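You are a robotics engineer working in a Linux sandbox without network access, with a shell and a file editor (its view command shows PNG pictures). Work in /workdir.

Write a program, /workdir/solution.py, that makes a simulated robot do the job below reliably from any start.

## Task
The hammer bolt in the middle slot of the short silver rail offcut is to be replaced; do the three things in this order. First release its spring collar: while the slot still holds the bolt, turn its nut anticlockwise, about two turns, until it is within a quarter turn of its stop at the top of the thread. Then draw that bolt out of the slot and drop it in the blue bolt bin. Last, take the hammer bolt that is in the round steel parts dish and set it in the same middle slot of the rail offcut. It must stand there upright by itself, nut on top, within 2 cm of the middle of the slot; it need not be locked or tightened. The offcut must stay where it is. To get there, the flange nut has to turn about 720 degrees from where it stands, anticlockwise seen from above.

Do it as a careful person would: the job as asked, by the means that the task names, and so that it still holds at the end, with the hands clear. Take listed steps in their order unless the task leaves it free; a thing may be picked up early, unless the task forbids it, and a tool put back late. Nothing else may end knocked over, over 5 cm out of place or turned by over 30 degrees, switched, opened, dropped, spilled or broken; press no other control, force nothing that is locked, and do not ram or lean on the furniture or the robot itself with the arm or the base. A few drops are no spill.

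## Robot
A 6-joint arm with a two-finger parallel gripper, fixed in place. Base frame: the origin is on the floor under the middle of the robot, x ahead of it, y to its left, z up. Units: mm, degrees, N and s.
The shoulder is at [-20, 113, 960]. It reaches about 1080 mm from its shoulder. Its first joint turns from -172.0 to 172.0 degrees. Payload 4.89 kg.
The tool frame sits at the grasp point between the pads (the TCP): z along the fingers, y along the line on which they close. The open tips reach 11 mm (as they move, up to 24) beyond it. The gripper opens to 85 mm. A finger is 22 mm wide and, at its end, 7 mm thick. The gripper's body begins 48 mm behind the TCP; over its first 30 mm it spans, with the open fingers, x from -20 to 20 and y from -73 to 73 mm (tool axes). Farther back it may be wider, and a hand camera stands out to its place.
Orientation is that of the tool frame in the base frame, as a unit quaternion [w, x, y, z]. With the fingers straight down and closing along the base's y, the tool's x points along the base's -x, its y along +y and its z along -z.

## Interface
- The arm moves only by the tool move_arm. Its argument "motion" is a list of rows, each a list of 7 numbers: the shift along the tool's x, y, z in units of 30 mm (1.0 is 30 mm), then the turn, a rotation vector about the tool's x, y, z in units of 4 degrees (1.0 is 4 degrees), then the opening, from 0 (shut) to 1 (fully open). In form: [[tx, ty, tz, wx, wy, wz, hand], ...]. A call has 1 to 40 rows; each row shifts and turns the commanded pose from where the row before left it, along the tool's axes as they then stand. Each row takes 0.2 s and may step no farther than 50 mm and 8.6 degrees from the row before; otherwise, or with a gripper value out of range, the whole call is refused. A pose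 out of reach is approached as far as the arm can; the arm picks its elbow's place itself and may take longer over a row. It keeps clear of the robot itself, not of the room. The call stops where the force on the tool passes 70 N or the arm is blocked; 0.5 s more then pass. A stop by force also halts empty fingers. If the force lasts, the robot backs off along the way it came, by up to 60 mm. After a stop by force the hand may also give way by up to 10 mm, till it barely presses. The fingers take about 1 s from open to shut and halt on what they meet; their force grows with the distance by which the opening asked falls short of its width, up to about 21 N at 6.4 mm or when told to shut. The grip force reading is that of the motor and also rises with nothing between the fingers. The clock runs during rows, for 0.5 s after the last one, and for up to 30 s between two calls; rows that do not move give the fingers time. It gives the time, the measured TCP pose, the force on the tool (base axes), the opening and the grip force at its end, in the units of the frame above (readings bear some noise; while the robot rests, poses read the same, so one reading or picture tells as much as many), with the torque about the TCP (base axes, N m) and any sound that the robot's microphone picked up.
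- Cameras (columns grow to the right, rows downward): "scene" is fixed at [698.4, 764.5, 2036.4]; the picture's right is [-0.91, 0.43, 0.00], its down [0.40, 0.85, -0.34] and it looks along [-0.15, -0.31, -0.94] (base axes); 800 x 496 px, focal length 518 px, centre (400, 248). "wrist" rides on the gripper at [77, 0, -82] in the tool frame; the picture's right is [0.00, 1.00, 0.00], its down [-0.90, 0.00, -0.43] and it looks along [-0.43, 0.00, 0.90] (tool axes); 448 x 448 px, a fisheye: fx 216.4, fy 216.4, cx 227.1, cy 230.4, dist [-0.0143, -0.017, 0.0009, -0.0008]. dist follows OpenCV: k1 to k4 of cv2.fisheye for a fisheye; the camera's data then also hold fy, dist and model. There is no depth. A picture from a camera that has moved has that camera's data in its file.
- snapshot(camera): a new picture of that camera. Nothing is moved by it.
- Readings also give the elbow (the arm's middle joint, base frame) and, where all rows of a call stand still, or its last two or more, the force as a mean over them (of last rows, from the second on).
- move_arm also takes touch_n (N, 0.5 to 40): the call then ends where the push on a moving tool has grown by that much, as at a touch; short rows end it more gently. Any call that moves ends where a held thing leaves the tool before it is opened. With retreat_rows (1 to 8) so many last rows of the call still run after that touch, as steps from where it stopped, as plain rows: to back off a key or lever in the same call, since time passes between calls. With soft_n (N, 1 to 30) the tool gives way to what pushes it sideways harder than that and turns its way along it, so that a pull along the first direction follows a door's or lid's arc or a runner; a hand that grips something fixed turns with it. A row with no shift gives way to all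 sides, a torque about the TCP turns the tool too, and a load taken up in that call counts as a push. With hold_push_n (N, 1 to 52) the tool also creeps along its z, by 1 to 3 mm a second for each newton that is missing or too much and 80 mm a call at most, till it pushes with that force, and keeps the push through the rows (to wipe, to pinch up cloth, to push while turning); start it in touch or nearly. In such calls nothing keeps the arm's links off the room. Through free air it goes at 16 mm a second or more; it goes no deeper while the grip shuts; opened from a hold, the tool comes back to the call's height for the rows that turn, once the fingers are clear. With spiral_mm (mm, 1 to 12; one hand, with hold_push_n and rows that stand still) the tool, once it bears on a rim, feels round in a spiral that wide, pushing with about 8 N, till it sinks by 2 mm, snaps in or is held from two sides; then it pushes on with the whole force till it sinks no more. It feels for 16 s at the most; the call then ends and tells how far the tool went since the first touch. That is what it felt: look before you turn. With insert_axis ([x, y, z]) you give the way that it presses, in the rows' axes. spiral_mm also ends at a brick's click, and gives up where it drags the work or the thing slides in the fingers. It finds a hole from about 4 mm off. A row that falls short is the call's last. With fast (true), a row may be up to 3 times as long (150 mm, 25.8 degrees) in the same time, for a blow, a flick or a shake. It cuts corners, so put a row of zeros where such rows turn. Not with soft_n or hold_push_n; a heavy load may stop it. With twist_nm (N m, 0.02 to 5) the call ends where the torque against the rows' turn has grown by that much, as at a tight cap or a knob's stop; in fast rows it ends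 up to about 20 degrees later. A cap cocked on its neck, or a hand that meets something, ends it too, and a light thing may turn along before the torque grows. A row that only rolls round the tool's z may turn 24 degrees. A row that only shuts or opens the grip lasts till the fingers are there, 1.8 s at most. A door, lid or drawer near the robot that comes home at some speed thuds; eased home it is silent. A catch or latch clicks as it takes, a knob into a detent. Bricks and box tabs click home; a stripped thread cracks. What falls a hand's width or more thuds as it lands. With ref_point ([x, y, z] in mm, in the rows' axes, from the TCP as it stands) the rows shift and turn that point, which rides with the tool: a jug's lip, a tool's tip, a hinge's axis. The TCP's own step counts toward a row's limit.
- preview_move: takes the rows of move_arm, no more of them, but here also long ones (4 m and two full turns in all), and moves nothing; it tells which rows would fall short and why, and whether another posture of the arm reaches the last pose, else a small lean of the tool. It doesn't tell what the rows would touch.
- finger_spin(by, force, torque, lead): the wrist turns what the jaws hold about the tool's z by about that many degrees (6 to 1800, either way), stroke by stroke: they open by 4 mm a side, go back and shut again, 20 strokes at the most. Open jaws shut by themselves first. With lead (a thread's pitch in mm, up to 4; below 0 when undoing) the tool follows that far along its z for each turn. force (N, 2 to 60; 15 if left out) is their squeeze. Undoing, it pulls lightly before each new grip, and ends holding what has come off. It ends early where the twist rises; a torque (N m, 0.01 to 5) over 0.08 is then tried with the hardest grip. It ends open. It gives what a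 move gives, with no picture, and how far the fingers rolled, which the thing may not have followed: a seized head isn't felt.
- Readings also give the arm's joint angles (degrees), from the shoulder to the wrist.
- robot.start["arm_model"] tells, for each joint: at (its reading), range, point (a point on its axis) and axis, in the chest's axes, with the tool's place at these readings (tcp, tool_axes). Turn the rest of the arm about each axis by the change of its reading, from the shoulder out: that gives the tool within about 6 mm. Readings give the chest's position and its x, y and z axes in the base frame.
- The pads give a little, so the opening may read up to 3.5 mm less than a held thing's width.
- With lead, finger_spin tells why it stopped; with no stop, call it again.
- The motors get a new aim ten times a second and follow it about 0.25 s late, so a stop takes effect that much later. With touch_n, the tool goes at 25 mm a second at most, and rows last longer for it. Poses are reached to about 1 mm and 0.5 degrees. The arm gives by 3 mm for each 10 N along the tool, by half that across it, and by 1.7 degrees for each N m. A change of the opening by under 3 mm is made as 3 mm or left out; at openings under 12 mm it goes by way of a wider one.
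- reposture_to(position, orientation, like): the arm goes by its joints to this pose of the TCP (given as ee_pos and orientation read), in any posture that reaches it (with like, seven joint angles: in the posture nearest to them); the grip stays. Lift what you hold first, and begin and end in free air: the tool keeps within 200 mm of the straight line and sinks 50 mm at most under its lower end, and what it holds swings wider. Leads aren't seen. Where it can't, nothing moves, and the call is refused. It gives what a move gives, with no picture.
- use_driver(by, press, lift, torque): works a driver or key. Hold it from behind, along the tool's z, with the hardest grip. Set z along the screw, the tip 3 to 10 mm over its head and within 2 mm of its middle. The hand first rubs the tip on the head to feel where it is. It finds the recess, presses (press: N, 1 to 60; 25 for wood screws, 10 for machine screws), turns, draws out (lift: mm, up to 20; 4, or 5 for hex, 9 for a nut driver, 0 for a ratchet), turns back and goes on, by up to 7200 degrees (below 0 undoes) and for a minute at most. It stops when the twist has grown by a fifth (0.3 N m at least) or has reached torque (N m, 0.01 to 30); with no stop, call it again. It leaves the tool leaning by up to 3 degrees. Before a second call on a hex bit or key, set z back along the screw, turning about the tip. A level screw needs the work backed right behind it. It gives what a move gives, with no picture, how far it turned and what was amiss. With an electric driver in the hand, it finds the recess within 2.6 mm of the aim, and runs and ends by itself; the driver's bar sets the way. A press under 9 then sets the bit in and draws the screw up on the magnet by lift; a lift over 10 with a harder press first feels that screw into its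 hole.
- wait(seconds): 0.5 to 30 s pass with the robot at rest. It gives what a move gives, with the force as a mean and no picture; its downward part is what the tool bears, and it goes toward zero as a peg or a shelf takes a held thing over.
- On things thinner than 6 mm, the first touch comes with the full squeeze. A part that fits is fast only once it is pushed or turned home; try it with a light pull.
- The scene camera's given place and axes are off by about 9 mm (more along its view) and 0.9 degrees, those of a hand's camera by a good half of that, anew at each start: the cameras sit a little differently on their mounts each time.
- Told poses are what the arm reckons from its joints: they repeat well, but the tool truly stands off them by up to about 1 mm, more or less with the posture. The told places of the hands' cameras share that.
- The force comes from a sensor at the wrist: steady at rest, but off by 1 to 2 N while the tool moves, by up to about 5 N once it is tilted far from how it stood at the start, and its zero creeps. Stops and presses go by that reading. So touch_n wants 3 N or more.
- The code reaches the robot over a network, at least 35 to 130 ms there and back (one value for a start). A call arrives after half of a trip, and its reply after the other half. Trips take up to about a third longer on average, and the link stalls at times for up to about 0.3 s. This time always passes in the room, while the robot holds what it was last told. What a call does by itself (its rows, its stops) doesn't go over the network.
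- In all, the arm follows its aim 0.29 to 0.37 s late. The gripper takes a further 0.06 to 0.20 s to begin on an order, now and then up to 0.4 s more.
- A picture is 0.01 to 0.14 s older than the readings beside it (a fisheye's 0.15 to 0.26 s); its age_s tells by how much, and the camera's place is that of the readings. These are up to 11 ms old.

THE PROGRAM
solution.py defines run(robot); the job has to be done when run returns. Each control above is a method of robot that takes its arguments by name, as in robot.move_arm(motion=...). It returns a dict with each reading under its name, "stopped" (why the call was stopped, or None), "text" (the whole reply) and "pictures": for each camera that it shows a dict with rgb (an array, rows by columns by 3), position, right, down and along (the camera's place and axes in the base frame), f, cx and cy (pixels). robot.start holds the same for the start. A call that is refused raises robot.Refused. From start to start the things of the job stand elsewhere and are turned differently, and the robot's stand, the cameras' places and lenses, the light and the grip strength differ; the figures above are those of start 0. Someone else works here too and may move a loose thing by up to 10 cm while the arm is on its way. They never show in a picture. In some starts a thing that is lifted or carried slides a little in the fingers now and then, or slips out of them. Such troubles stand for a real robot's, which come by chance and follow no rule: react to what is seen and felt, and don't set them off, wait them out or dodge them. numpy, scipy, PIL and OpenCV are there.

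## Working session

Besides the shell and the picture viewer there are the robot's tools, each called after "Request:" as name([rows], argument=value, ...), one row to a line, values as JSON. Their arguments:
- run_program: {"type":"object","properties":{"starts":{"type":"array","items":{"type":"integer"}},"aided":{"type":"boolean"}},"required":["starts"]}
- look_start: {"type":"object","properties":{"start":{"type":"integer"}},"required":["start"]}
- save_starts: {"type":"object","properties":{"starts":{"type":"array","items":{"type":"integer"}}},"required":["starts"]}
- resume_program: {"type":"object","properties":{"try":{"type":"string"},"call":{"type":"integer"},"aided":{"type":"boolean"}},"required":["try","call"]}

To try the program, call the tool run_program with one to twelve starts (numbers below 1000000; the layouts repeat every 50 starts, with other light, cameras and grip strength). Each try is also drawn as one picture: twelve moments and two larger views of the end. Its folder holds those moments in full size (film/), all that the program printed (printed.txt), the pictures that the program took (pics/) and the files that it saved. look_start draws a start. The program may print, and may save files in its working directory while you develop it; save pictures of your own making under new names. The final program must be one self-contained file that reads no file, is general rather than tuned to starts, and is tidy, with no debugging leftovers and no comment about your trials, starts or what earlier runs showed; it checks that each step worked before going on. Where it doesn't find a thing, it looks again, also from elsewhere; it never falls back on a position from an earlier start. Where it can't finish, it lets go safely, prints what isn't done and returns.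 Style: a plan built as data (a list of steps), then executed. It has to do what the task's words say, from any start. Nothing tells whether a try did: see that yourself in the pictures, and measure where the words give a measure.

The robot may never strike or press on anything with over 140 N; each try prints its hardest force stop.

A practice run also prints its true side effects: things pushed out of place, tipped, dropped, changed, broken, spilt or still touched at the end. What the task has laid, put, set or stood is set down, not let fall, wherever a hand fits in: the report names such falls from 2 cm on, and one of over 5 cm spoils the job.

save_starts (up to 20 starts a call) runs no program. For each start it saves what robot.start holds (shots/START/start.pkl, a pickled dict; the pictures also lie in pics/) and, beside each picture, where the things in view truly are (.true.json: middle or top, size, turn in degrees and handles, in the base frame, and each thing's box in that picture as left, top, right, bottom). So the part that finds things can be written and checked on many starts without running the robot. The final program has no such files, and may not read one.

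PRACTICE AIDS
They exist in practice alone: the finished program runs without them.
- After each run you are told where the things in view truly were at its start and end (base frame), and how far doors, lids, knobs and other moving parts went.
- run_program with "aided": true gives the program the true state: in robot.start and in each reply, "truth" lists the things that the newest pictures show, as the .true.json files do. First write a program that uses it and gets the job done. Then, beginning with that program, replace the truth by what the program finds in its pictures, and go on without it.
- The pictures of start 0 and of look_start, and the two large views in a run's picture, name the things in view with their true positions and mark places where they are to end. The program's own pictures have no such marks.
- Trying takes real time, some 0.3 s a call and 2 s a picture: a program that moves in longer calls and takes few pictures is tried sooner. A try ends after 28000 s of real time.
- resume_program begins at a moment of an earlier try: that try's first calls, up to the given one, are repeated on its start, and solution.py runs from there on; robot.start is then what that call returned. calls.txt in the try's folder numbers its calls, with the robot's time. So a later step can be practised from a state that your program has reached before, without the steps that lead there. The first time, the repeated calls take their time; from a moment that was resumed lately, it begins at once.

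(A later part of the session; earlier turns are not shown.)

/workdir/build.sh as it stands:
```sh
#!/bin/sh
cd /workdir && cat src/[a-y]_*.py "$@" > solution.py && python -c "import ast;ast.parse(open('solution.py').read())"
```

```bash
cd /workdir && sed -n 880,1391p solution.py
```

```text
        peaks = (change == ndimage.maximum_filter(change, 15)) & (change > 0.1)
        remoteness = np.linalg.norm((ground[peaks] - near)[:, :2], axis=1) + 150
        return ground[peaks][np.argsort(remoteness / change[peaks])]


# ---------------------------------------------------------------- the job

class Job(Workplace):
    """The actions of the job and the checks that go with them."""

    def __init__(self, robot):
        super().__init__(robot)
        self.old_bolt = None
        self.turned = 0.0       # how far its nut has been turned
        self.stop_felt = False
        self.held = None        # the bolt that is carried, in the tool's axes
        self.gripped_for_slot = False
        self.left_at = None     # where the bolt being worked on was last

    @property
    def offcut(self):
        return self.seen[OFFCUT.name]

    # ---- handling a bolt

    def holds_bolt(self):
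        return self.held is not None and self.arm.opening == 0 and self.arm.width > 6

    def check_hold(self):
        if not self.holds_bolt():
            raise Trouble("the bolt slipped out of the fingers")

    def descend(self, place, axes=None):
        if self.feel(place, axes, step=4.0, touch_n=6):
            raise Trouble("the hand met something on its way down")

    def grip_flange(self, bolt, place, axes):
        """Lowers the open fingers to this pose from just above it and shuts them on the bolt's flange."""
        self.left_at = bolt.flange
        self.arm.opening = WORK_OPENING
        self.travel(place + UP * 40, axes)
        self.descend(place)
        if abs(self.arm.open_to(0.0) - FLANGE_WIDTH) > 3:
            raise Trouble("the fingers missed the bolt's flange")

    def pick_up(self, bolt, place, axes):
        """Grips a bolt and lifts it. Where it catches, tries again shifted across the slot and twisted."""
        self.grip_flange(bolt, place, axes)
        for side, twist in SHAKES:
            start = place + side * self.offcut.axes[:, 1]
            self.go(start, turn(UP * twist) @ axes)
            if not self.feel(start + UP * 28, step=3.0, touch_n=10):
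                self.held, self.gripped_for_slot = bolt.in_tool_axes(place, axes), False
                self.check_hold()
                return
        raise Trouble("the bolt doesn't come free")

    def flange_grips(self, bolt):
        """The ways to grip a bolt by its flange as it rests, the most upright first."""
        if bolt.upright:
            azimuths, under = self.arm.outward(bolt.flange) + np.array([0, 40, -40, 80, -80, 120, -120]), FREE_SHANK
        else:
            azimuths, under = bearing(bolt.axes[:, 2]) + np.array([0, 180]), 10.0
        grips = (flange_grip(bolt.flange, azimuth, lean, under)
                 for lean in sorted(range(-30, 41, 2), key=abs) for azimuth in azimuths)
        return (grip for grip in grips if self.fits(*grip))

    def take(self, bolt):
        self.pick_up(bolt, *choose(self.flange_grips(bolt), "the hand doesn't get at the bolt"))

    def pose_for(self, bolt):
        """The tool's pose that brings the held bolt into this pose."""
        axes = bolt.axes @ self.held.axes.T
        return bolt.flange - axes @ self.held.flange, axes

    def set_down(self, bolts):
        """Lowers the held bolt into the first of these poses that the hand can do. Returns that pose."""
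        bolt = choose((bolt for bolt in bolts if self.fits(*self.pose_for(bolt))),
                      "there is no room to set the bolt down")
        place, axes = self.pose_for(bolt)
        self.travel(place + UP * 40, axes)
        self.check_hold()
        self.go(place + UP * 18)
        if not self.feel(place - UP * 8, step=1.5, touch_n=5):
            raise Trouble("the bolt doesn't touch down")
        self.let_go()
        return bolt

    def let_go(self):
        """Opens the fingers round a bolt that has touched down, and rises clear of it."""
        arm = self.arm
        self.go(arm.aim + UP * 0.7)
        arm.open_to(WORK_OPENING)
        self.left_at, self.held, self.lean = arm.place + arm.axes @ self.held.flange, None, 0.0
        self.go(arm.aim + UP * 40, arm.within_reach(arm.aim + UP * 40, arm.aim_axes), step=10.0)

    def bare_spots(self):
        """Points on the offcut's top with no hole near them, the nearest to the robot first."""
        spots = [self.offcut.place + self.offcut.axes @ [x, y, 0] for x in (-75, 75) for y in (-25, 25)]
        return sorted(spots, key=lambda spot: np.linalg.norm(spot - self.arm.column))

    def parking_poses(self, tilt):
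        """Poses in which a bolt can rest on the offcut's top."""
        return [resting(spot + (10 if tilt else 0) * heading(yaw), yaw, tilt) for spot in self.bare_spots()
                for yaw in self.arm.outward(spot) + np.array([110, -110, 70, -70, 0, 180])]

    # ---- getting ready

    def survey_bench(self):
        camera = self.camera(self.robot.start, "scene", None)
        for kind in KINDS:
            for pose in self.spot(camera, kind, self.arm.column, REACH)[:1]:
                self.seen[kind.name] = pose

    def feel_offcut_height(self):
        """Touches the offcut's bare top lightly, which fixes the height of everything else."""
        arm = self.arm
        self.find(OFFCUT)
        place = at_height(self.bare_spots()[0], self.bench + OFFCUT.height + FINGERTIP + 35)
        arm.opening = 0.0
        self.travel(place)
        if not self.feel(place - UP * 65, touch_n=4):
            raise Trouble("the offcut's top wasn't felt")
        self.bench = lowest_fingertip(arm.place, arm.axes) - OFFCUT.height
        self.go(arm.aim + UP * 60)

    def measure_offcut(self):
        """Views the offcut from all round, for its pose, its bolt and the wrist camera's true mount."""
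        arm, top = self.arm, self.bench + OFFCUT.height
        arm.opening = arm.FULL_OPENING
        for aside in (0, 25, -25):
            self.mount, views = None, []
            centre = (self.find(OFFCUT) if aside else self.offcut).place
            for roll, rise in ((0, 150), (-115, 82), (0, 82), (115, 82)):
                self.travel(at_height(centre, top + rise), roll=roll + aside)
                camera = self.look()
                views += [(camera, pose) for pose in self.spot(camera, OFFCUT, centre, 40)[:1]]
            if len(views) < 4:
                continue
            self.mount, self.seen[OFFCUT.name] = calibrate(views, top)
            cameras = [camera.remount(self.mount) for camera, _ in views[1:]]
            sunk = SEAT_DEPTH + PITCH * NUT_TRAVEL / 360
            match, bolt = search_bolt(cameras, resting(self.offcut.place - UP * sunk, self.offcut.yaw), grid(12, 0.5))
            if self.offcut.match > GOOD_MATCH and match > 0.7 * BOLT_MATCH:
                self.old_bolt, self.left_at = bolt, bolt.flange
                return
        raise Trouble("the offcut and its bolt couldn't be measured")

    def knows_old_bolt(self):
        return self.old_bolt is not None

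    # ---- the old bolt

    def least_lean(self, point, azimuths):
        """The least lean with which the fingertips get to this point and 30 mm above it."""
        for lean in range(0, 42, 2):
            if all(self.arm.reaches(*grip_pose(point + UP * 30, azimuth, lean, FINGERTIP)) for azimuth in azimuths):
                return lean
        raise Trouble("the old bolt is out of reach")

    def release_collar(self):
        """Turns the nut by its flats, stroke by stroke, until its stop is felt."""
        arm, flange = self.arm, self.old_bolt.flange
        outward = arm.outward(flange)
        lean = self.least_lean(flange + UP * 5, (outward - 30, outward + 30))
        first, last = (outward - 30, outward + 30) if lean else (outward - 60, outward + 60)
        flats, stops, misgrips = self.offcut.yaw + self.turned, 0, 0
        arm.opening = 36.0
        while self.turned < 1.4 * NUT_TRAVEL and misgrips < 6:
            azimuth = first + (flats - first + 5) % 60 - 5
            tips = flange + UP * (3.2 + 9 * np.tan(np.radians(lean)) + PITCH * self.turned / 360)
            place, axes = grip_pose(tips, azimuth, lean, FINGERTIP)
            if arm.aim[2] > place[2] + 10:
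                self.travel(place + UP * 28, axes)
                self.descend(place)
            else:
                self.go(place, axes)
            width = arm.open_to(0.0)
            if width < FLATS_WIDTH - 3.5:
                raise Trouble("the fingers missed the nut")
            if width > FLATS_WIDTH + 1.0:
                flats, misgrips = flats + 17, misgrips + 1
                flange = flange + UP * (width > FLANGE_WIDTH - 3)
                arm.open_to(36.0)
                continue
            stopped = arm.swivel(flange, last - azimuth, PITCH * (last - azimuth) / 360, twist_nm=0.12)
            stroke = wrap(split(arm.axes)[0] - azimuth)
            arm.open_to(36.0)
            flats, self.turned = azimuth + stroke, self.turned + stroke
            stops = (stops + 1 if stroke < 25 else 1) if stopped else 0
            if stops >= (1 if abs(self.turned - NUT_TRAVEL) < 45 else 2):
                self.old_bolt = self.old_bolt._replace(flange=flange + UP * PITCH * self.turned / 360)
                self.stop_felt = True
                return
        raise Trouble("the nut's stop wasn't felt")

    def nut_at_stop(self):
        return self.stop_felt

    def draw_out_old_bolt(self):
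        self.take(self.old_bolt)

    def drop_pose(self, pose):
        """A pose inside the bin, near its middle and as low down as the hand safely gets."""
        arm, choices = self.arm, []
        for offset in itertools.product((-30, 0, 20, 50), (-20, 0, 20), [0]):
            for height in range(60, 200, 5):
                place = at_height(pose.place + pose.axes @ offset, self.bench + height)
                axes = arm.within_reach(place + UP * 40, fingers_down(arm.outward(place)))
                if self.clearance(place, axes, WORK_OPENING) > 10:
                    choices.append((height + 0.2 * np.linalg.norm(np.subtract(offset, (20, 0, 0))), place, axes))
                    break
        return choose(sorted(choices, key=lambda choice: choice[0]), "the hand doesn't get into the bin")[1:]

    def drop_in_bin(self):
        arm = self.arm
        for _ in range(2):
            pose = self.find(BIN)
            place, axes = self.drop_pose(pose)
            above = at_height(place, self.bench + TRAVEL_HEIGHT)
            self.travel(above, arm.within_reach(above, axes))
            if self.spot(self.look(), BIN, pose.place, 25):
                break
        self.check_hold()
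        self.descend(place, axes)
        self.let_go()
        self.go(above, arm.within_reach(above, axes))

    def bolt_in_bin(self):
        """Looks for a patch of steel, the size of a bolt, against the bin's blue floor."""
        if self.holds_bolt():
            return False
        arm, pose = self.arm, self.find(BIN)
        floor = plan_view(at_height(pose.place, self.bench + 15), 140, 2.0)
        arm.opening = arm.FULL_OPENING
        for roll in VIEWING_ROLLS:
            self.travel(at_height(pose.place, self.bench + TRAVEL_HEIGHT), roll=roll)
            camera = self.look()
            rays = camera.place - floor
            at_rim = floor + rays * (pose.place - floor)[..., 2:] / rays[..., 2:]
            in_view = camera.shows(floor) & (BIN.beside(pose, floor) < -8) & (BIN.beside(pose, at_rim) < -4)
            pixels = camera.project(floor)
            steel = sample(camera.warmth, pixels) > BLUE[1]
            sharp = sample(np.hypot(*np.gradient(camera.tones.mean(-1))), pixels) > FAINT_EDGE
            if cv2.blur((in_view & steel & sharp).astype(np.float32), (12, 12)).max() > 0.4:
                return True
        return False

    # ---- the new bolt

    def find_dish(self):
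        self.left_at = at_height(self.find(DISH).place, self.bench + DISH.floor)

    def take_new_bolt(self):
        bolt = self.inspect([resting(self.left_at)], 45)
        if bolt is None:
            raise Trouble("no bolt stands in the dish")
        self.take_for_slot(bolt)

    def slot_grips(self, bolt):
        """The grips on a standing bolt that reach the slot, those that show its head best first."""
        arm, slot, grips = self.arm, self.offcut.place + UP * (FLANGE_HEIGHT + 20), []
        for lean, twist, half_turn in itertools.product(range(0, 41, 4), range(-40, 41, 5), (0, 180)):
            azimuth = bearing(bolt.axes[:, 0]) - twist + half_turn
            roll = abs(wrap(azimuth - arm.outward(bolt.flange)))
            grips.append((0.5 * abs(lean - VIEWING_LEAN) + abs(twist) + 0.05 * roll, azimuth, lean, twist))
        for _, azimuth, lean, twist in sorted(grips):
            at_slot = arm.outward(slot) + wrap(self.offcut.yaw - twist - arm.outward(slot), 180)
            if (self.fits(*flange_grip(bolt.flange, azimuth, lean), margin=4)
                    and all(arm.reaches(*flange_grip(slot, at_slot + more, lean)) for more in (-8, 8))):
                yield azimuth, lean, twist

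    def take_for_slot(self, bolt):
        azimuth, self.lean, twist = choose(self.slot_grips(bolt), "no grip on the new bolt reaches the slot")
        self.pick_up(Bolt(bolt.flange, turn(UP * (azimuth + twist))), *flange_grip(bolt.flange, azimuth, self.lean))
        self.gripped_for_slot = True

    def holds_new_bolt(self):
        return self.holds_bolt() and self.gripped_for_slot

    def pose_over_slot(self, shift, twist=0.0):
        """The tool's pose with the held bolt upright, its head along the slot, its foot shifted from there."""
        poses = [self.pose_for(resting(self.offcut.place + shift, self.offcut.yaw + twist + half_turn))
                 for half_turn in (0, 180)]
        return min(poses, key=lambda pose: abs(wrap(split(pose[1])[0] - self.arm.outward(self.offcut.place))))

    def follow_offcut(self):
        """Looks whether the offcut still stands as it was measured, and takes its new pose if not."""
        before = self.offcut
        now = self.find(OFFCUT)
        unmoved = np.linalg.norm(now.place - before.place) < 3 and abs(wrap(now.yaw - before.yaw, 180)) < 1.5
        self.seen[OFFCUT.name] = before if unmoved else now._replace(place=at_height(now.place, before.place[2]))

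    def measure_held(self):
        """Sees how the bolt sits in the fingers now, against two different backgrounds."""
        arm, offcut, cameras = self.arm, self.offcut, []
        across = offcut.axes[:, 1] * np.sign(offcut.axes[:, 1] @ (arm.column - offcut.place))
        for side in (90, 28):
            place, axes = self.pose_over_slot(side * across + UP * 50)
            self.travel(place, arm.within_reach(place, axes))
            self.check_hold()
            cameras.append(self.look().in_tool_axes())
        match, held = find_held_bolt(cameras, self.held)
        if match < BOLT_MATCH:
            raise Trouble("the bolt can't be made out in the fingers")
        self.held = held

    def sits_badly(self):
        """Whether the held bolt's flange is about to slide off the pads, or its head lies crosswise."""
        return self.held.flange[2] > FINGERTIP - 3 or abs(self.held.axes[1, 0]) > 0.8

    def peck(self, side, twist):
        """Lowers the bolt at the slot until it touches. Returns how far its foot got under the rail's top."""
        arm = self.arm
        place, axes = self.pose_over_slot(0.0, twist)
        place = place + side * axes @ self.held.axes[:, 1]
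        self.go(at_height(place, min(arm.aim[2], place[2] + 25)), axes)
        if not self.feel(place - UP * (SEAT_DEPTH + 8), step=1.5, touch_n=4):
            raise Trouble("the bolt meets nothing at the slot")
        return self.offcut.place[2] - (arm.place + arm.axes @ self.held.foot)[2]

    def set_in_slot(self):
        """Lowers the head into the slot; where it lands on the edge, lifts and tries a little aside."""
        self.follow_offcut()
        for count in (5, 11, 17, 27):
            self.measure_held()
            if self.sits_badly():
                self.take_for_slot(self.set_down(self.parking_poses(0.0)))
                self.measure_held()
            for side, twist in PECKS[:count]:
                depth = self.peck(side, twist)
                if depth > 0.4 * SEAT_DEPTH:
                    self.let_go()
                    return
                self.go(self.arm.aim + UP * (SEAT_DEPTH + 3), step=7.0)
                if depth < -2:      # it touched early, so it has slid in the fingers
                    break
        raise Trouble("the head doesn't find its way into the slot")

    def new_bolt_seated(self):
        if self.holds_bolt():
            return False
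        seat = self.offcut.place - UP * SEAT_DEPTH
        bolt = self.inspect([resting(seat + UP * rise) for rise in np.linspace(0, SEAT_DEPTH, 6)], 20)
        return bolt is not None and bolt.foot[2] < seat[2] + 4 and np.linalg.norm(bolt.foot - seat) < 15

    # ---- a bolt that has slipped out

    def find_stray(self, is_other):
        """Searches where the bolt was last, then wherever the bench has changed."""
        def places():
            yield self.left_at
            yield from self.changes(self.left_at)[:6]

        for place in places():
            if self.within(BIN, place) or not self.in_range(place, REACH - 150):
                continue
            ground = at_height(place, self.surface(place))
            tipped = [resting(ground, yaw, tilt).twisted(twist) for yaw in range(0, 360, 12)
                      for tilt, twist in ((HALF_TILT, 0), (LYING_TILT, 30), (LYING_TILT, 120))]
            bolt = self.inspect([resting(ground), resting(ground - UP * SEAT_DEPTH), *tipped], 60)
            if bolt is not None and not is_other(bolt):
                self.left_at = bolt.flange
                ground = at_height(bolt.flange, self.surface(bolt.flange))
                return bolt if bolt.upright else resting(ground, bearing(bolt.axes[:, 2]), bolt.tilt)
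        raise Trouble("the bolt that slipped out is nowhere to be seen")

    def pull_from_wall(self, bolt):
        """Pinches a bolt along the wall that it rests by, and slides it to where there is more room."""
        arm, opening = self.arm, 66.0
        middle = at_height(bolt.flange - 9 * bolt.axes[:, 2], bolt.flange[2])
        pinches = [flange_grip(middle, arm.outward(middle) + roll, lean, 10)
                   for roll in range(-135, 136, 5) for lean in (-18, -8, 0, 12)]
        place, axes = choose(sorted((pinch for pinch in pinches if self.fits(*pinch, opening)),
                                    key=lambda pinch: -self.clearance(*pinch, opening)),
                             "the hand doesn't get at the bolt")
        shifts = [shift for shift in grid(70, 10)
                  if all(self.fits(place + share * shift, axes, opening) for share in (0.25, 0.5, 0.75, 1))]
        shift = max(shifts, key=lambda shift: self.room(middle + shift) - 0.2 * np.linalg.norm(shift))
        arm.opening = opening
        self.travel(place + UP * 40, axes)
        self.descend(place)
        arm.open_to(0.0)
        self.feel(place + shift + UP, step=5.0, touch_n=6)
        arm.open_to(opening)
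        self.left_at = middle + arm.place - place
        self.go(arm.aim + UP * 40)

    def reach_stray(self, is_other=lambda bolt: False):
        """Finds the bolt, and moves it first if the hand doesn't get at it."""
        bolt = self.find_stray(is_other)
        if any(self.flange_grips(bolt)):
            return bolt
        self.pull_from_wall(bolt)
        return self.find_stray(is_other)

    def regrip_aslant(self):
        """Lays a bolt that is held on its side on the offcut, and takes it again from over its nut."""
        def aslant(bolt):
            place, axes = grip_pose(bolt.flange, bearing(bolt.axes[:, 2]), -LYING_TILT / 2, FINGERTIP - 9)
            return place + 5.5 * axes[:, 0], axes

        bolt = self.set_down(bolt for bolt in self.parking_poses(LYING_TILT) if self.fits(*aslant(bolt)))
        self.pick_up(bolt, *aslant(bolt))

    def retrieve_old_bolt(self):
        if not self.holds_bolt():
            self.take(self.reach_stray(lambda bolt: bolt.upright and self.within(DISH, bolt.foot)))

    def retrieve_new_bolt(self):
        """Gets the bolt back in hand; if it can't be taken for the slot as it rests, stands it on the offcut."""
        if self.holds_new_bolt():
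            return
        if not self.holds_bolt():
            bolt = self.reach_stray()
            if bolt.upright and any(self.slot_grips(bolt)):
                self.take_for_slot(bolt)
                return
            self.take(bolt)
        if self.held.axes[2, 2] > -0.5:     # its stud is over 60 degrees off the line of the fingers
            self.regrip_aslant()
        self.set_down(self.parking_poses(0.0))
        bolt = self.reach_stray()
        if not bolt.upright:
            raise Trouble("the bolt fell over again")
        self.take_for_slot(bolt)

    # ---- getting clear

    def back_off(self):
        """After trouble: opens the fingers unless they carry a bolt, and rises."""
        arm = self.arm
        arm.open_to(arm.opening)    # gives emptied fingers the time to shut
        if not self.holds_bolt():
            self.left_at = self.left_at if self.held is None else arm.place
            self.held, self.lean = None, 0.0
            arm.open_to(WORK_OPENING)
        above = at_height(arm.aim, max(arm.aim[2], self.bench + TRAVEL_HEIGHT))
        self.go(above, arm.within_reach(above, arm.aim_axes))

    def put_aside(self):
        """Sets a bolt that is still held down on the offcut's top."""
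        if self.holds_bolt():
            self.set_down(self.parking_poses(0.0) + self.parking_poses(LYING_TILT))

    def clear_hand(self):
        self.hover(at_height(self.arm.aim, self.bench + 300))

    def hand_is_clear(self):
        return self.arm.place[2] > self.bench + TRAVEL_HEIGHT


# ---------------------------------------------------------------- the plan

class Step(NamedTuple):
    name: str
    actions: list
    check: Callable
    retry: list = None      # the actions of further attempts, where they differ
    vital: bool = True      # whether the later steps depend on it


PLAN = [
    Step("find and measure the offcut and its bolt",
         [Job.survey_bench, Job.feel_offcut_height, Job.measure_offcut], Job.knows_old_bolt),
    Step("release the spring collar",
         [Job.release_collar], Job.nut_at_stop, retry=[Job.measure_offcut, Job.release_collar]),
    Step("draw the old bolt out of the slot",
         [Job.draw_out_old_bolt], Job.holds_bolt, retry=[Job.retrieve_old_bolt]),
    Step("drop the old bolt in the bin",
         [Job.drop_in_bin], Job.bolt_in_bin, retry=[Job.retrieve_old_bolt, Job.drop_in_bin], vital=False),
    Step("take the new bolt from the dish",
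         [Job.find_dish, Job.take_new_bolt], Job.holds_new_bolt, retry=[Job.find_dish, Job.retrieve_new_bolt]),
    Step("set the new bolt in the middle slot",
         [Job.set_in_slot], Job.new_bolt_seated, retry=[Job.retrieve_new_bolt, Job.set_in_slot]),
]
LAST_STEP = Step("take the hand clear", [Job.clear_hand], Job.hand_is_clear)    # whether or not the plan succeeds
RETRIES = 3


def attempt(job, actions, then=()):
    """Runs the actions and returns what the last one gives; after trouble, runs the others instead."""
    try:
        return [action(job) for action in actions][-1]
    except (Trouble, job.robot.Refused) as trouble:
        print(f"Trouble: {trouble}.")
        for action in then:
            attempt(job, [action])
        return None


def carry_out(job, step):
    """Returns whether the step's check bears out that it is done."""
    for actions in [step.actions] + [step.retry or step.actions] * RETRIES:
        attempt(job, actions, then=[Job.back_off])
        if attempt(job, [step.check], then=[Job.back_off]):
            return True
    return False


def run(robot):
    job, undone = Job(robot), []
    for index, step in enumerate(PLAN):
        if not carry_out(job, step):
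            attempt(job, [Job.put_aside], then=[Job.back_off])
            if step.vital or job.holds_bolt():
                undone += PLAN[index:]
                break
            undone.append(step)
    if not carry_out(job, LAST_STEP):
        undone.append(LAST_STEP)
    print("Not done: " + "; ".join(step.name for step in undone) + "." if undone else "The bolt is replaced.")
```

```bash
cd /workdir && cat dev.py && cat shove.py && cat drop.py && ./build.sh dev.py
```

```text
import pickle
class Trace:
    def __init__(s,r):
        s.r=r; s.start=r.start; s.Refused=r.Refused; s.f=open('trace.txt','w'); s.n=0; s.log=[]; s.tag=''; s.state={k:v for k,v in r.start.items() if k!='pictures'}; s.truth=r.start.get('truth')
    def note(s,*a): print('#',*a,file=s.f,flush=True)
    def dump(s): pickle.dump(s.log,open('log.pkl','wb'))
    def __getattr__(s,name):
        def call(**k):
            r=getattr(s.r,name)(**k); s.n+=1
            kk={a:b for a,b in k.items() if a!='motion'}
            if 'motion' in k:
                m=np.array(k['motion']); kk['n']=len(m); kk['sum']=(m.sum(0)[:6]*[30,30,30,4,4,4]).round(1).tolist(); kk['h']=round(float(m[-1,6])*85)
            if 'ee_pos' in r:
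                s.state={a:b for a,b in r.items() if a!='pictures'}
                az,sw=split(Rotation.from_quat(np.roll(r['orientation'],-1)).as_matrix())
                known={'stopped','text','t','ee_pos','orientation','ft_force','moment','gripper_width','finger_force','joint angles','elbow',"joints allow a turn about the tool's z of",'chest position','chest axes','truth','pictures','mean force'}
                print(s.n,*kk.values(),'> t',r['t'],r['ee_pos'],'az',round(az,1),'tilt',round(np.linalg.norm(sw),1),'F',r['ft_force'],'Mz',r['moment'][2],'w',r['gripper_width'],r['finger_force'],'j6',r['joint angles'][-1],(r['stopped'] or '')[:50],{a:b for a,b in r.items() if a not in known} or '',file=s.f,flush=True)
            elif name=='snapshot':
                s.truth=r.get('truth')
                s.log.append(dict(tag=s.tag,n=s.n,cam=k['camera'],pic=r['pictures'][k['camera']],state=s.state,truth=s.truth))
                print(s.n,'snap',len(s.log)-1,k['camera'],s.tag,file=s.f,flush=True)
            else: print(s.n,name,kk,r['text'][:200],file=s.f,flush=True)
            return r
        return call
_run=run
def run(robot):
    r=Trace(robot);J=[]
    init=Job.__init__
    def init2(self,robot): init(self,robot);J.append(self)
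    Job.__init__=init2
    def tagged(name,f):
        def g(self,*a,**k):
            old=r.tag;r.tag=name
            if name not in('peck',): r.note('>',name)
            try: res=f(self,*a,**k)
            finally: r.tag=old
            if name=='peck': r.note('peck',a,round(res,1));r.pecks.append(round(float(res),1))
            if name=='inspect': r.note('inspect',a[0][0].flange.round(),res and (res.flange.round(1),res.tilt,round(bearing(res.axes[:,0 if res.upright else 2]))))
            if name=='view_from_above': r.note('view',a[0].name,a[1].round(),res and (res.place.round(),round(res.yaw),round(res.match,2)));(res is None or res.match<SURE_MATCH) and r.pecks.append(f'<{a[0].name[-4:]} {res and round(float(res.match),2)}>')
            if name=='changes': r.note('changes',a[0].round(),res[:8].round().tolist())
            if name=='measure_held':
                tp,ta=self.arm.place,self.arm.axes;h=self.held;r.note('held',h.flange.round(1),'twist',round(wrap(bearing(ta@h.axes[:,0])-split(ta)[0],180),1),'lean',self.lean)
                r.pecks.append(f"[z{h.flange[2]:.0f} tw{wrap(bearing(ta@h.axes[:,0])-split(ta)[0],180):.0f} L{self.lean}]")
            return res
        return g
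    r.pecks=[]
    for name in ('measure_held','peck','follow_offcut','take_for_slot','find','set_down','find_stray','take','regrip_aslant','pull_from_wall','inspect','changes','pick_up','view_from_above'):
        if hasattr(Job,name): setattr(Job,name,tagged(name,getattr(Job,name)))
    for i,s in enumerate(PLAN): PLAN[i]=s._replace(actions=[tagged(a.__name__,a) for a in s.actions],check=tagged(s.check.__name__,s.check),retry=s.retry and [tagged(a.__name__,a) for a in s.retry])
    if 'prepare' in globals(): prepare(r,J)
    r.log.append(dict(tag='start',cam='scene',pic=robot.start['pictures']['scene'],state=r.state,truth=r.truth));r.log.append(dict(tag='start',cam='wrist',pic=robot.start['pictures']['wrist'],state=r.state,truth=r.truth))
    try: _run(r)
    except Exception:
        import traceback; print(traceback.format_exc()[-400:])
    j=J[0]
    print('turned',round(j.turned),*r.pecks,'calls',r.n,'t',r.state['t'])
    r.log.append(dict(tag='meta',mount=j.mount,bench=j.bench,seen={k:(p.place,p.yaw) for k,p in j.seen.items()},cam=None,truth=None))
    r.dump()


def prepare(r,J):
    # test rig only: shifts what the program believes, as if a thing had been moved after the last look
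    rng=np.random.default_rng(int(abs(r.start['ee_pos'][0]*10+r.start['ee_pos'][1]*10)))
    todo=set('offcut bin dish grip'.split())
    def due(k):
        if k in todo:
            todo.remove(k);d=heading(rng.uniform(0,360))*rng.uniform(15,100);r.note('SHOVED',k,d.round());print(k,d.round()[:2],end=' ');return d
    def move(j,kind,d): j.seen[kind.name]=j.seen[kind.name]._replace(place=j.seen[kind.name].place+d)
    find,inspect,badly,knows=Job.find,Job.inspect,Job.sits_badly,PLAN[0].check
    def k2(j):
        d=due('offcut')
        if d is not None: move(j,OFFCUT,d);j.old_bolt=j.old_bolt.shifted(d)
        return knows(j)
    PLAN[0]=PLAN[0]._replace(check=k2)
    def f2(j,kind):
        p=find(j,kind);d=due('bin') if kind is BIN else None
        if d is not None: move(j,BIN,d)
        return j.seen[kind.name]
    def i2(j,g,rad):
        b=inspect(j,g,rad);d=due('dish') if rad==45 else None
        if d is not None: move(j,DISH,d);b=b.shifted(d)
        return b
    Job.find,Job.inspect,Job.sits_badly=f2,i2,lambda j:due('grip') is not None or badly(j)


def prepare(r,J):
    # test rig only: opens the fingers part-way through a carrying move
    rng=np.random.default_rng(int(abs(r.start['ee_pos'][0]*10+r.start['ee_pos'][1]*10))+SEED)
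    todo=dict(old=DROP_OLD,new=DROP_NEW);follow=Arm._follow
    def f(self,way,**o):
        j=J[0];key='new' if j.gripped_for_slot else 'old'
        far=np.linalg.norm((way[-1][0]-self.aim)[:2])>100
        if j.held is not None and (todo[key]==1 and far or todo[key]==2 or todo[key]==3 and o):
            k=int(rng.uniform(0.05,0.9 if todo[key]!=3 else 0.3)*len(way))+1;todo[key]=0
            follow(self,way[:k]);self.open_to(40);r.wait(seconds=1.5);self.open_to(0);r.note('DROPPED',key,self.place)
            return 'the held thing left the tool'
        return follow(self,way,**o)
    Arm._follow=f
SEED,DROP_OLD,DROP_NEW=1,2,2
```

Request:
run_program(starts=[134,137,138,112,163,175], aided=true)

```text
start 134: the program ran to its end; ended at 238 s after 96 calls; force stops 0; side effects: none; picture: runs/034_start134/film.png
truly, at the start (base frame, mm): flange nut middle [277.0, 555.0, 975.0], turned to 720.0 degrees (shut 0.0, open 3703.0); bolt bin middle [761.0, 480.0, 912.0], turned 79.0 degrees; rail offcut middle [277.0, 555.0, 900.0], turned 80.0 degrees; sprung washer middle [277.0, 555.0, 953.0], slid to -0.0 (shut 0.0, open 18.0)
truly, at the end (base frame, mm): flange nut middle [743.0, 483.0, 894.0], turned to 0.0 degrees (shut 0.0, open 3703.0); bolt bin middle [761.0, 480.0, 913.0], turned 79.0 degrees; hammer bolt middle [278.0, 555.0, 965.0], turned 80.0 degrees; rail offcut middle [277.0, 555.0, 900.0], turned 80.0 degrees; flange nut middle [278.0, 555.0, 979.0], turned to 0.0 degrees (shut 0.0, open 3703.0); sprung washer middle [278.0, 555.0, 953.0], slid to -0.0 (shut 0.0, open 18.0); steel parts dish middle [470.0, 440.0, 871.0], turned 0.0 degrees
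truly, parts that move: flange nut turns from 0 (shut) to 3703 (open) degrees: 720 at the start, 720 to 720 on the way, 720 at the end; sprung washer slides from 0 (shut) to 18 (open) mm: -0 at the start, -0 to -0 on the way, -0 at the end; flange nut turns from 0 (shut) to 3703 (open) degrees: 720 at the start, 720 to 720 on the way, 720 at the end; flange nut turns from 0 (shut) to 3703 (open) degrees: 0 at the start, 0 to 0 on the way, 0 at the end; flange nut turns from 0 (shut) to 3703 (open) degrees: 720 at the start, 720 to 720 on the way, 720 at the end; flange nut turns from 0 (shut) to 3703 (open) degrees: 627.8 at the start, 627.8 to 627.8 on the way, 627.8 at the end; flange nut turns from 0 (shut) to 3703 (open) degrees: 627.8 at the start, 627.8 to 627.8 on the way, 627.8 at the end; flange nut turns from 0 (shut) to 3703 (open) degrees: 507 at the start, 507 to 507 on the way, 507 at the end
The bolt is replaced.
turned 725 [z11 tw0 L20] 11.3 calls 96 t 238.1

start 137: the program ran to its end; ended at 235 s after 95 calls; force stops 0; side effects: none; picture: runs/034_start137/film.png
truly, at the start (base frame, mm): flange nut middle [419.0, 656.0, 975.0], turned to 720.0 degrees (shut 0.0, open 3703.0); bolt bin middle [805.0, 440.0, 912.0], turned -73.0 degrees; rail offcut middle [419.0, 656.0, 900.0], turned 4.0 degrees
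truly, at the end (base frame, mm): flange nut middle [705.0, 457.0, 866.0], turned to 0.2 degrees (shut 0.0, open 3703.0); hammer bolt middle [717.0, 464.0, 869.0], turned 111.0 degrees; bolt bin middle [805.0, 440.0, 912.0], turned -73.0 degrees; hammer bolt middle [420.0, 655.0, 965.0], turned 3.0 degrees; rail offcut middle [419.0, 656.0, 900.0], turned 5.0 degrees; flange nut middle [420.0, 655.0, 979.0], turned to 0.0 degrees (shut 0.0, open 3703.0); sprung washer middle [420.0, 655.0, 953.0], slid to -0.0 (shut 0.0, open 18.0); steel parts dish middle [420.0, 440.0, 871.0], turned 0.0 degrees; marker pen middle [740.0, 730.0, 859.0], turned 25.0 degrees; ring spanner middle [753.0, 646.0, 854.0], turned 12.0 degrees; sprung washer middle [726.0, 470.0, 871.0], slid to -0.0 (shut 0.0, open 18.0)
truly, parts that move: flange nut turns from 0 (shut) to 3703 (open) degrees: 720 at the start, 0.2 to 720 on the way, 0.2 at the end; flange nut turns from 0 (shut) to 3703 (open) degrees: 720 at the start, 720 to 720 on the way, 720 at the end; sprung washer slides from 0 (shut) to 18 (open) mm: -0 at the start, -0 to -0 on the way, -0 at the end; flange nut turns from 0 (shut) to 3703 (open) degrees: 0 at the start, 0 to 0 on the way, 0 at the end; flange nut turns from 0 (shut) to 3703 (open) degrees: 616.8 at the start, 616.7 to 616.8 on the way, 616.7 at the end; flange nut turns from 0 (shut) to 3703 (open) degrees: 496.9 at the start, 377 to 496.9 on the way, 377 at the end; flange nut turns from 0 (shut) to 3703 (open) degrees: 257.5 at the start, 137.6 to 257.5 on the way, 137.6 at the end; flange nut turns from 0 (shut) to 3703 (open) degrees: 18 at the start, -0 to 18 on the way, 0 at the end
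The bolt is replaced.
turned 726 [z13 tw-0 L20] 11.8 calls 95 t 234.5

start 138: the program ran to its end; ended at 227 s after 94 calls; force stops 0; side effects: none; picture: runs/034_start138/film.png
truly, at the start (base frame, mm): flange nut middle [293.0, 767.0, 975.0], turned to 720.0 degrees (shut 0.0, open 3703.0); hammer bolt middle [293.0, 767.0, 965.0], turned 28.0 degrees; bolt bin middle [756.0, 433.0, 912.0], turned -107.0 degrees; rail offcut middle [293.0, 767.0, 900.0], turned 28.0 degrees
truly, at the end (base frame, mm): flange nut middle [689.0, 482.0, 866.0], turned to 0.0 degrees (shut 0.0, open 3703.0); hammer bolt middle [702.0, 478.0, 869.0], turned 76.0 degrees; bolt bin middle [756.0, 433.0, 913.0], turned -107.0 degrees; hammer bolt middle [293.0, 766.0, 965.0], turned 27.0 degrees; rail offcut middle [293.0, 767.0, 900.0], turned 28.0 degrees; flange nut middle [293.0, 766.0, 979.0], turned to 0.0 degrees (shut 0.0, open 3703.0); sprung washer middle [293.0, 766.0, 953.0], slid to -0.0 (shut 0.0, open 18.0); slotted rail middle [341.0, 1050.0, 900.0], turned 0.0 degrees; angle connector middle [73.0, 1066.0, 916.0], turned 0.0 degrees
truly, parts that move: flange nut turns from 0 (shut) to 3703 (open) degrees: 720 at the start, 720 to 720 on the way, 720 at the end; flange nut turns from 0 (shut) to 3703 (open) degrees: 720 at the start, 720 to 720 on the way, 720 at the end; sprung washer slides from 0 (shut) to 18 (open) mm: -0 at the start, -0 to -0 on the way, -0 at the end; flange nut turns from 0 (shut) to 3703 (open) degrees: 0 at the start, 0 to 0 on the way, 0 at the end; flange nut turns from 0 (shut) to 3703 (open) degrees: 625 at the start, 624.9 to 625 on the way, 624.9 at the end; flange nut turns from 0 (shut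) to 3703 (open) degrees: 507.9 at the start, 388.1 to 507.9 on the way, 388.1 at the end; flange nut turns from 0 (shut) to 3703 (open) degrees: 507.9 at the start, 388 to 507.9 on the way, 388 at the end; flange nut turns from 0 (shut) to 3703 (open) degrees: 268.2 at the start, 267.8 to 268.2 on the way, 267.8 at the end
The bolt is replaced.
turned 726 [z13 tw-1 L20] 11.3 calls 94 t 226.8

start 112: the program ran to its end; ended at 235 s after 96 calls; force stops 0; side effects: none; picture: runs/034_start112/film.png
truly, at the start (base frame, mm): flange nut middle [839.0, 174.0, 975.0], turned to 720.0 degrees (shut 0.0, open 3703.0); hammer bolt middle [839.0, 174.0, 965.0], turned -50.0 degrees; bolt bin middle [884.0, -251.0, 912.0], turned -29.0 degrees; rail offcut middle [839.0, 174.0, 900.0], turned -50.0 degrees; flange nut middle [643.0, -21.0, 904.0], turned to 0.0 degrees (shut 0.0, open 3703.0); sprung washer middle [643.0, -21.0, 878.0], slid to -0.0 (shut 0.0, open 18.0); steel parts dish middle [643.0, -21.0, 871.0], turned -45.0 degrees
truly, at the end (base frame, mm): flange nut middle [897.0, -234.0, 894.0], turned to 0.0 degrees (shut 0.0, open 3703.0); hammer bolt middle [897.0, -234.0, 880.0], turned -84.0 degrees; bolt bin middle [884.0, -251.0, 912.0], turned -29.0 degrees; hammer bolt middle [839.0, 173.0, 965.0], turned -51.0 degrees; rail offcut middle [839.0, 174.0, 900.0], turned -50.0 degrees; flange nut middle [839.0, 173.0, 979.0], turned to 0.0 degrees (shut 0.0, open 3703.0); sprung washer middle [839.0, 173.0, 953.0], slid to -0.0 (shut 0.0, open 18.0); steel parts dish middle [643.0, -21.0, 871.0], turned -45.0 degrees; marker pen middle [1075.0, -42.0, 859.0], turned -20.0 degrees; slotted rail middle [984.0,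 502.0, 900.0], turned -45.0 degrees; ring spanner middle [1025.0, -111.0, 854.0], turned -33.0 degrees
truly, parts that move: flange nut turns from 0 (shut) to 3703 (open) degrees: 720 at the start, 720 to 720 on the way, 720 at the end; flange nut turns from 0 (shut) to 3703 (open) degrees: 0 at the start, 0 to 0 on the way, 0 at the end; sprung washer slides from 0 (shut) to 18 (open) mm: -0 at the start, -0 to -0 on the way, -0 at the end; flange nut turns from 0 (shut) to 3703 (open) degrees: 720 at the start, 720 to 720 on the way, 720 at the end; flange nut turns from 0 (shut) to 3703 (open) degrees: 607 at the start, 607 to 607 on the way, 607 at the end; flange nut turns from 0 (shut) to 3703 (open) degrees: 607 at the start, 607 to 607 on the way, 607 at the end; flange nut turns from 0 (shut) to 3703 (open) degrees: 489.8 at the start, 370.3 to 489.8 on the way, 370.3 at the end; flange nut turns from 0 (shut) to 3703 (open) degrees: 489.7 at the start, 489.7 to 489.7 on the way, 489.7 at the end
The bolt is replaced.
turned 725 [z10 tw1 L20] 10.1 calls 96 t 234.8

start 163: the program ran to its end; ended at 264 s after 105 calls; force stops 0; side effects: none; picture: runs/034_start163/film.png
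truly, at the start (base frame, mm): flange nut middle [456.0, 617.0, 975.0], turned to 720.0 degrees (shut 0.0, open 3703.0); bolt bin middle [988.0, 400.0, 912.0], turned -155.0 degrees; rail offcut middle [456.0, 617.0, 900.0], turned -7.0 degrees
truly, at the end (base frame, mm): hammer bolt middle [1049.0, 330.0, 869.0], turned -142.0 degrees; bolt bin middle [988.0, 399.0, 912.0], turned -155.0 degrees; hammer bolt middle [456.0, 618.0, 965.0], turned -8.0 degrees; rail offcut middle [456.0, 617.0, 900.0], turned -7.0 degrees; flange nut middle [456.0, 618.0, 979.0], turned to 0.1 degrees (shut 0.0, open 3703.0); sprung washer middle [456.0, 618.0, 953.0], slid to -0.0 (shut 0.0, open 18.0); steel parts dish middle [470.0, 390.0, 871.0], turned 0.0 degrees; marker pen middle [790.0, 680.0, 859.0], turned 25.0 degrees
truly, parts that move: flange nut turns from 0 (shut) to 3703 (open) degrees: 720 at the start, 0 to 720 on the way, 0.1 at the end; flange nut turns from 0 (shut) to 3703 (open) degrees: 720 at the start, 720 to 720 on the way, 720 at the end; sprung washer slides from 0 (shut) to 18 (open) mm: -0 at the start, -0 to -0 on the way, -0 at the end; flange nut turns from 0 (shut) to 3703 (open) degrees: 0 at the start, 0 to 0 on the way, 0 at the end; flange nut turns from 0 (shut) to 3703 (open) degrees: 608.8 at the start, 608.8 to 608.8 on the way, 608.8 at the end; flange nut turns from 0 (shut) to 3703 (open) degrees: 489.2 at the start, 369.4 to 489.2 on the way, 369.4 at the end; flange nut turns from 0 (shut) to 3703 (open) degrees: 248.7 at the start, 248.7 to 248.7 on the way, 248.7 at the end; flange nut turns from 0 (shut) to 3703 (open) degrees: 248.7 at the start, 129.1 to 248.7 on the way, 129.1 at the end
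The bolt is replaced.
turned 725 [z11 tw0 L20] 0.2 10.9 calls 105 t 264.0

start 175: the program ran to its end; ended at 239 s after 97 calls; force stops 0; side effects: none; picture: runs/034_start175/film.png
truly, at the start (base frame, mm): flange nut middle [777.0, -204.0, 975.0], turned to 720.0 degrees (shut 0.0, open 3703.0); hammer bolt middle [777.0, -204.0, 965.0], turned 26.0 degrees; bolt bin middle [368.0, -576.0, 912.0], turned -2.0 degrees; hammer bolt middle [390.0, -170.0, 890.0], turned -90.0 degrees; rail offcut middle [777.0, -204.0, 900.0], turned 26.0 degrees; flange nut middle [390.0, -170.0, 904.0], turned to 0.0 degrees (shut 0.0, open 3703.0); sprung washer middle [390.0, -170.0, 878.0], slid to -0.0 (shut 0.0, open 18.0); steel parts dish middle [390.0, -170.0, 871.0], turned -90.0 degrees; sprung washer middle [777.0, -204.0, 953.0], slid to -0.0 (shut 0.0, open 18.0)
truly, at the end (base frame, mm): flange nut middle [370.0, -557.0, 894.0], turned to -0.0 degrees (shut 0.0, open 3703.0); hammer bolt middle [370.0, -557.0, 880.0], turned -13.0 degrees; bolt bin middle [368.0, -576.0, 912.0], turned -2.0 degrees; hammer bolt middle [775.0, -205.0, 965.0], turned 27.0 degrees; rail offcut middle [777.0, -204.0, 900.0], turned 26.0 degrees; flange nut middle [775.0, -205.0, 979.0], turned to 0.0 degrees (shut 0.0, open 3703.0); sprung washer middle [775.0, -205.0, 953.0], slid to -0.0 (shut 0.0, open 18.0); slotted rail middle [1000.0, -42.0, 900.0], turned -90.0 degrees; marker pen middle [680.0, -490.0, 859.0], turned -65.0 degrees; short bracket middle [820.0, -530.0, 856.0], turned -20.0 degrees
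truly, parts that move: flange nut turns from 0 (shut) to 3703 (open) degrees: 720 at the start, 720 to 720 on the way, 720 at the end; flange nut turns from 0 (shut) to 3703 (open) degrees: 0 at the start, 0 to 0 on the way, 0 at the end; sprung washer slides from 0 (shut) to 18 (open) mm: -0 at the start, -0 to -0 on the way, -0 at the end; flange nut turns from 0 (shut) to 3703 (open) degrees: 720 at the start, 720 to 720 on the way, 720 at the end; flange nut turns from 0 (shut) to 3703 (open) degrees: 655.5 at the start, 535.4 to 655.5 on the way, 535.4 at the end; flange nut turns from 0 (shut) to 3703 (open) degrees: 415.7 at the start, 415.7 to 415.7 on the way, 415.7 at the end; flange nut turns from 0 (shut) to 3703 (open) degrees: 296.1 at the start, 176 to 296.1 on the way, 176 at the end; flange nut turns from 0 (shut) to 3703 (open) degrees: 56.1 at the start, 0 to 56.1 on the way, 0 at the end
The bolt is replaced.
turned 726 [z13 tw-1 L20] 12.3 calls 97 t 238.7
```

```bash
cd /workdir && cat t_check.py && python t_check.py '034_*'
```

```text
from lib import *
import sys
for name,L,m in runs(*sys.argv[1:]):
    l=[l for l in L if l['tag']=='bolt_in_bin']
    if not l: print(name,'no bin check');continue
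    T=[t for x in L for t in x['truth'] or [] if t['name']=='bolt bin'][-1]
    tp=Pose(at_height(T['centre'],975),T['yaw']+90)
    B=[t for x in L if x.get('n',0)>=l[0]['n']-3 for t in x['truth'] or [] if t['name'] in('hammer bolt','flange nut') and BIN.beside(tp,np.array(t['centre'],float))<0]
    p,y=m['seen']['bolt bin']
    print(name,'looks',len(l),'in bin',B and (((B[-1]['centre']-tp.place)@tp.axes).round().tolist()),'bin err',((p-tp.place)@tp.axes)[:2].round(),round(wrap(y-tp.yaw)))
034_start112 looks 1 in bin [21.0, -3.0, -95.0] bin err [ 1. -2.] 1
034_start134 looks 1 in bin [18.0, 0.0, -81.0] bin err [-1. -0.] 0
034_start137 looks 1 in bin [-91.0, 45.0, -109.0] bin err [0. 1.] -1
034_start138 looks 1 in bin [-65.0, 27.0, -106.0] bin err [2. 1.] 0
034_start163 looks 2 in bin [93.0, 39.0, -109.0] bin err [-14.   2.] 1
034_start175 looks 1 in bin [19.0, -1.0, -95.0] bin err [-1. -0.] -1
```

View /workdir/runs/034_start163/film.png

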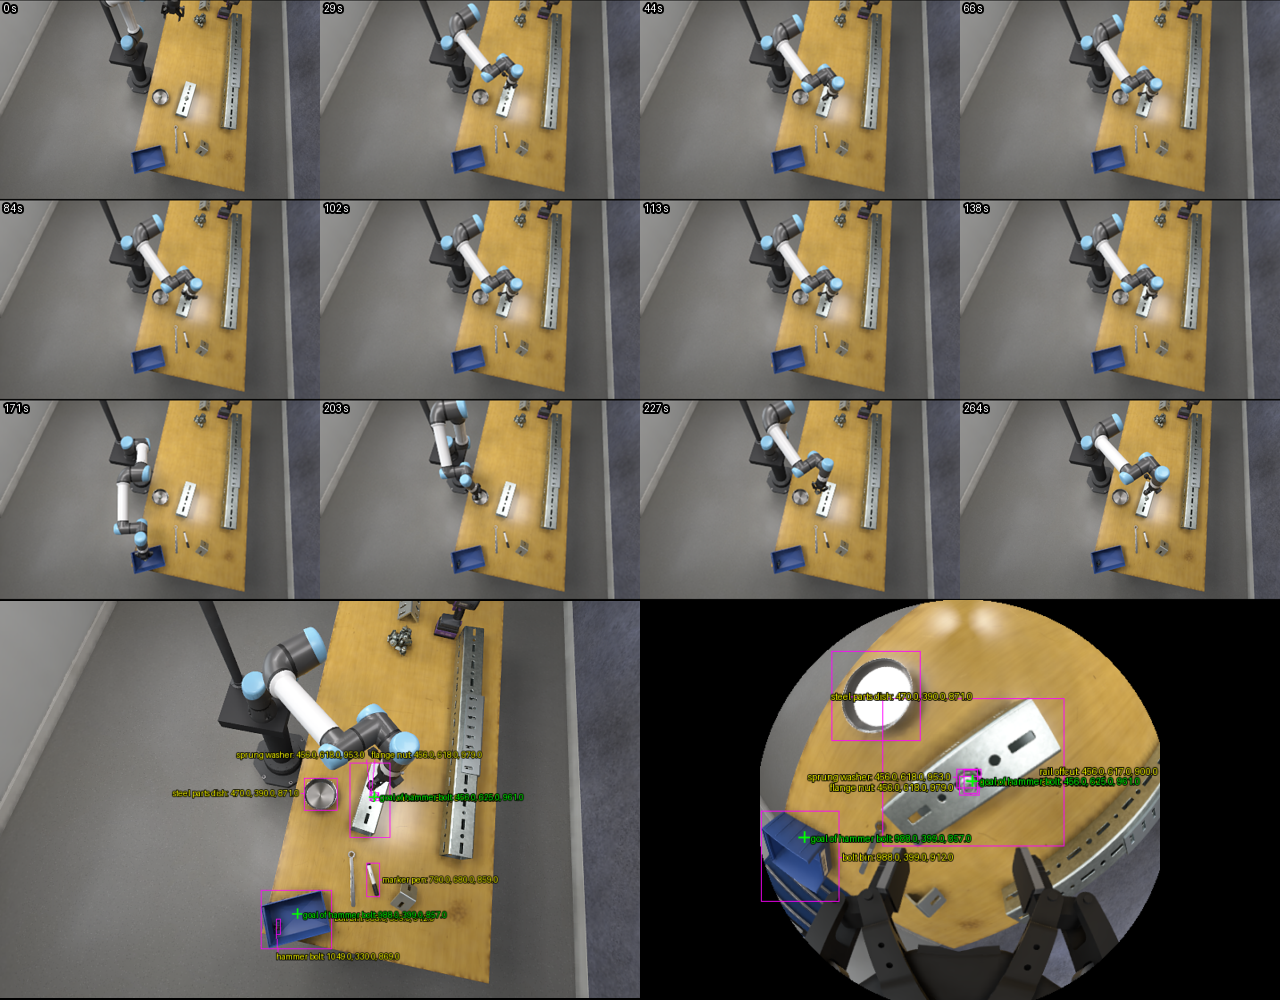

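```bash
cd /workdir && ls runs/034_start163 runs/034_start163/film | head -40; python -c "
from PIL import Image
im=Image.open('runs/034_start163/film.png');print(im.size)
a=im.crop((280,720,600,860)).resize((1280,560),Image.LANCZOS);b=im.crop((880,730,1200,830)).resize((1280,400),Image.LANCZOS)
o=Image.new('RGB',(1280,960));o.paste(a,(0,0));o.paste(b,(0,560));o.save('v/goal163.png')"
```

```text
runs/034_start163:
calls.txt
film
film.png
log.pkl
pics
printed.txt
solution.py
trace.txt

runs/034_start163/film:
00_0s.png
01_29s.png
02_44s.png
03_66s.png
04_84s.png
05_102s.png
06_113s.png
07_138s.png
08_171s.png
09_203s.png
10_227s.png
11_264s.png
(1280, 1000)
```

View /workdir/v/goal163.png

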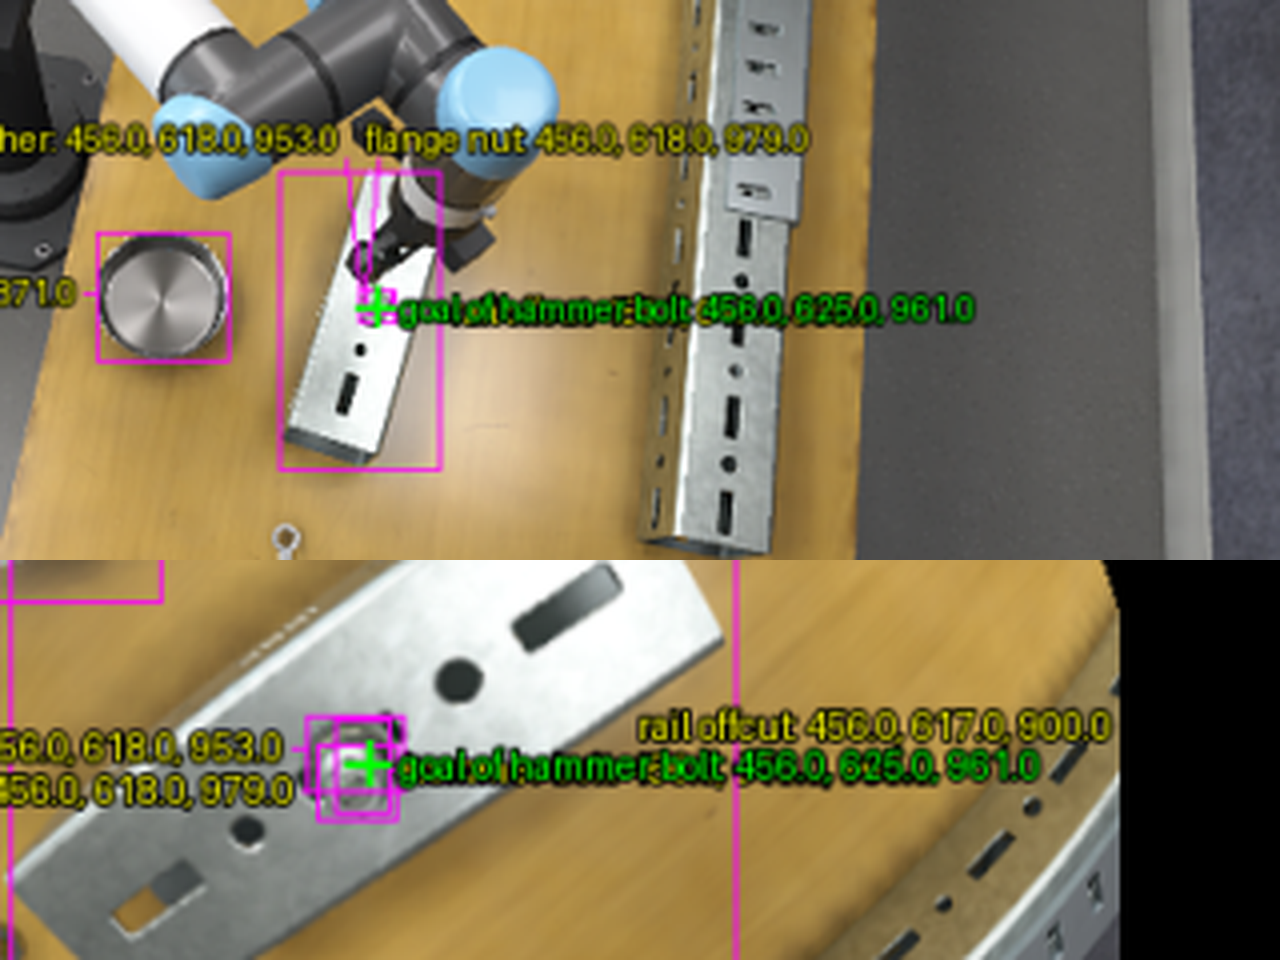

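```bash
cd /workdir && python -c "
from PIL import Image
import numpy as np
o=Image.new('RGB',(1280,1000))
for i,s in enumerate((134,137,138,112,175)):
    im=Image.open(f'runs/034_start{s}/film.png').convert('RGB')
    o.paste(im.crop((860,745,1280,810)).resize((1280,198),Image.LANCZOS),(0,i*200))
o.save('v/goals.png')"
```

```text
(no output)
```

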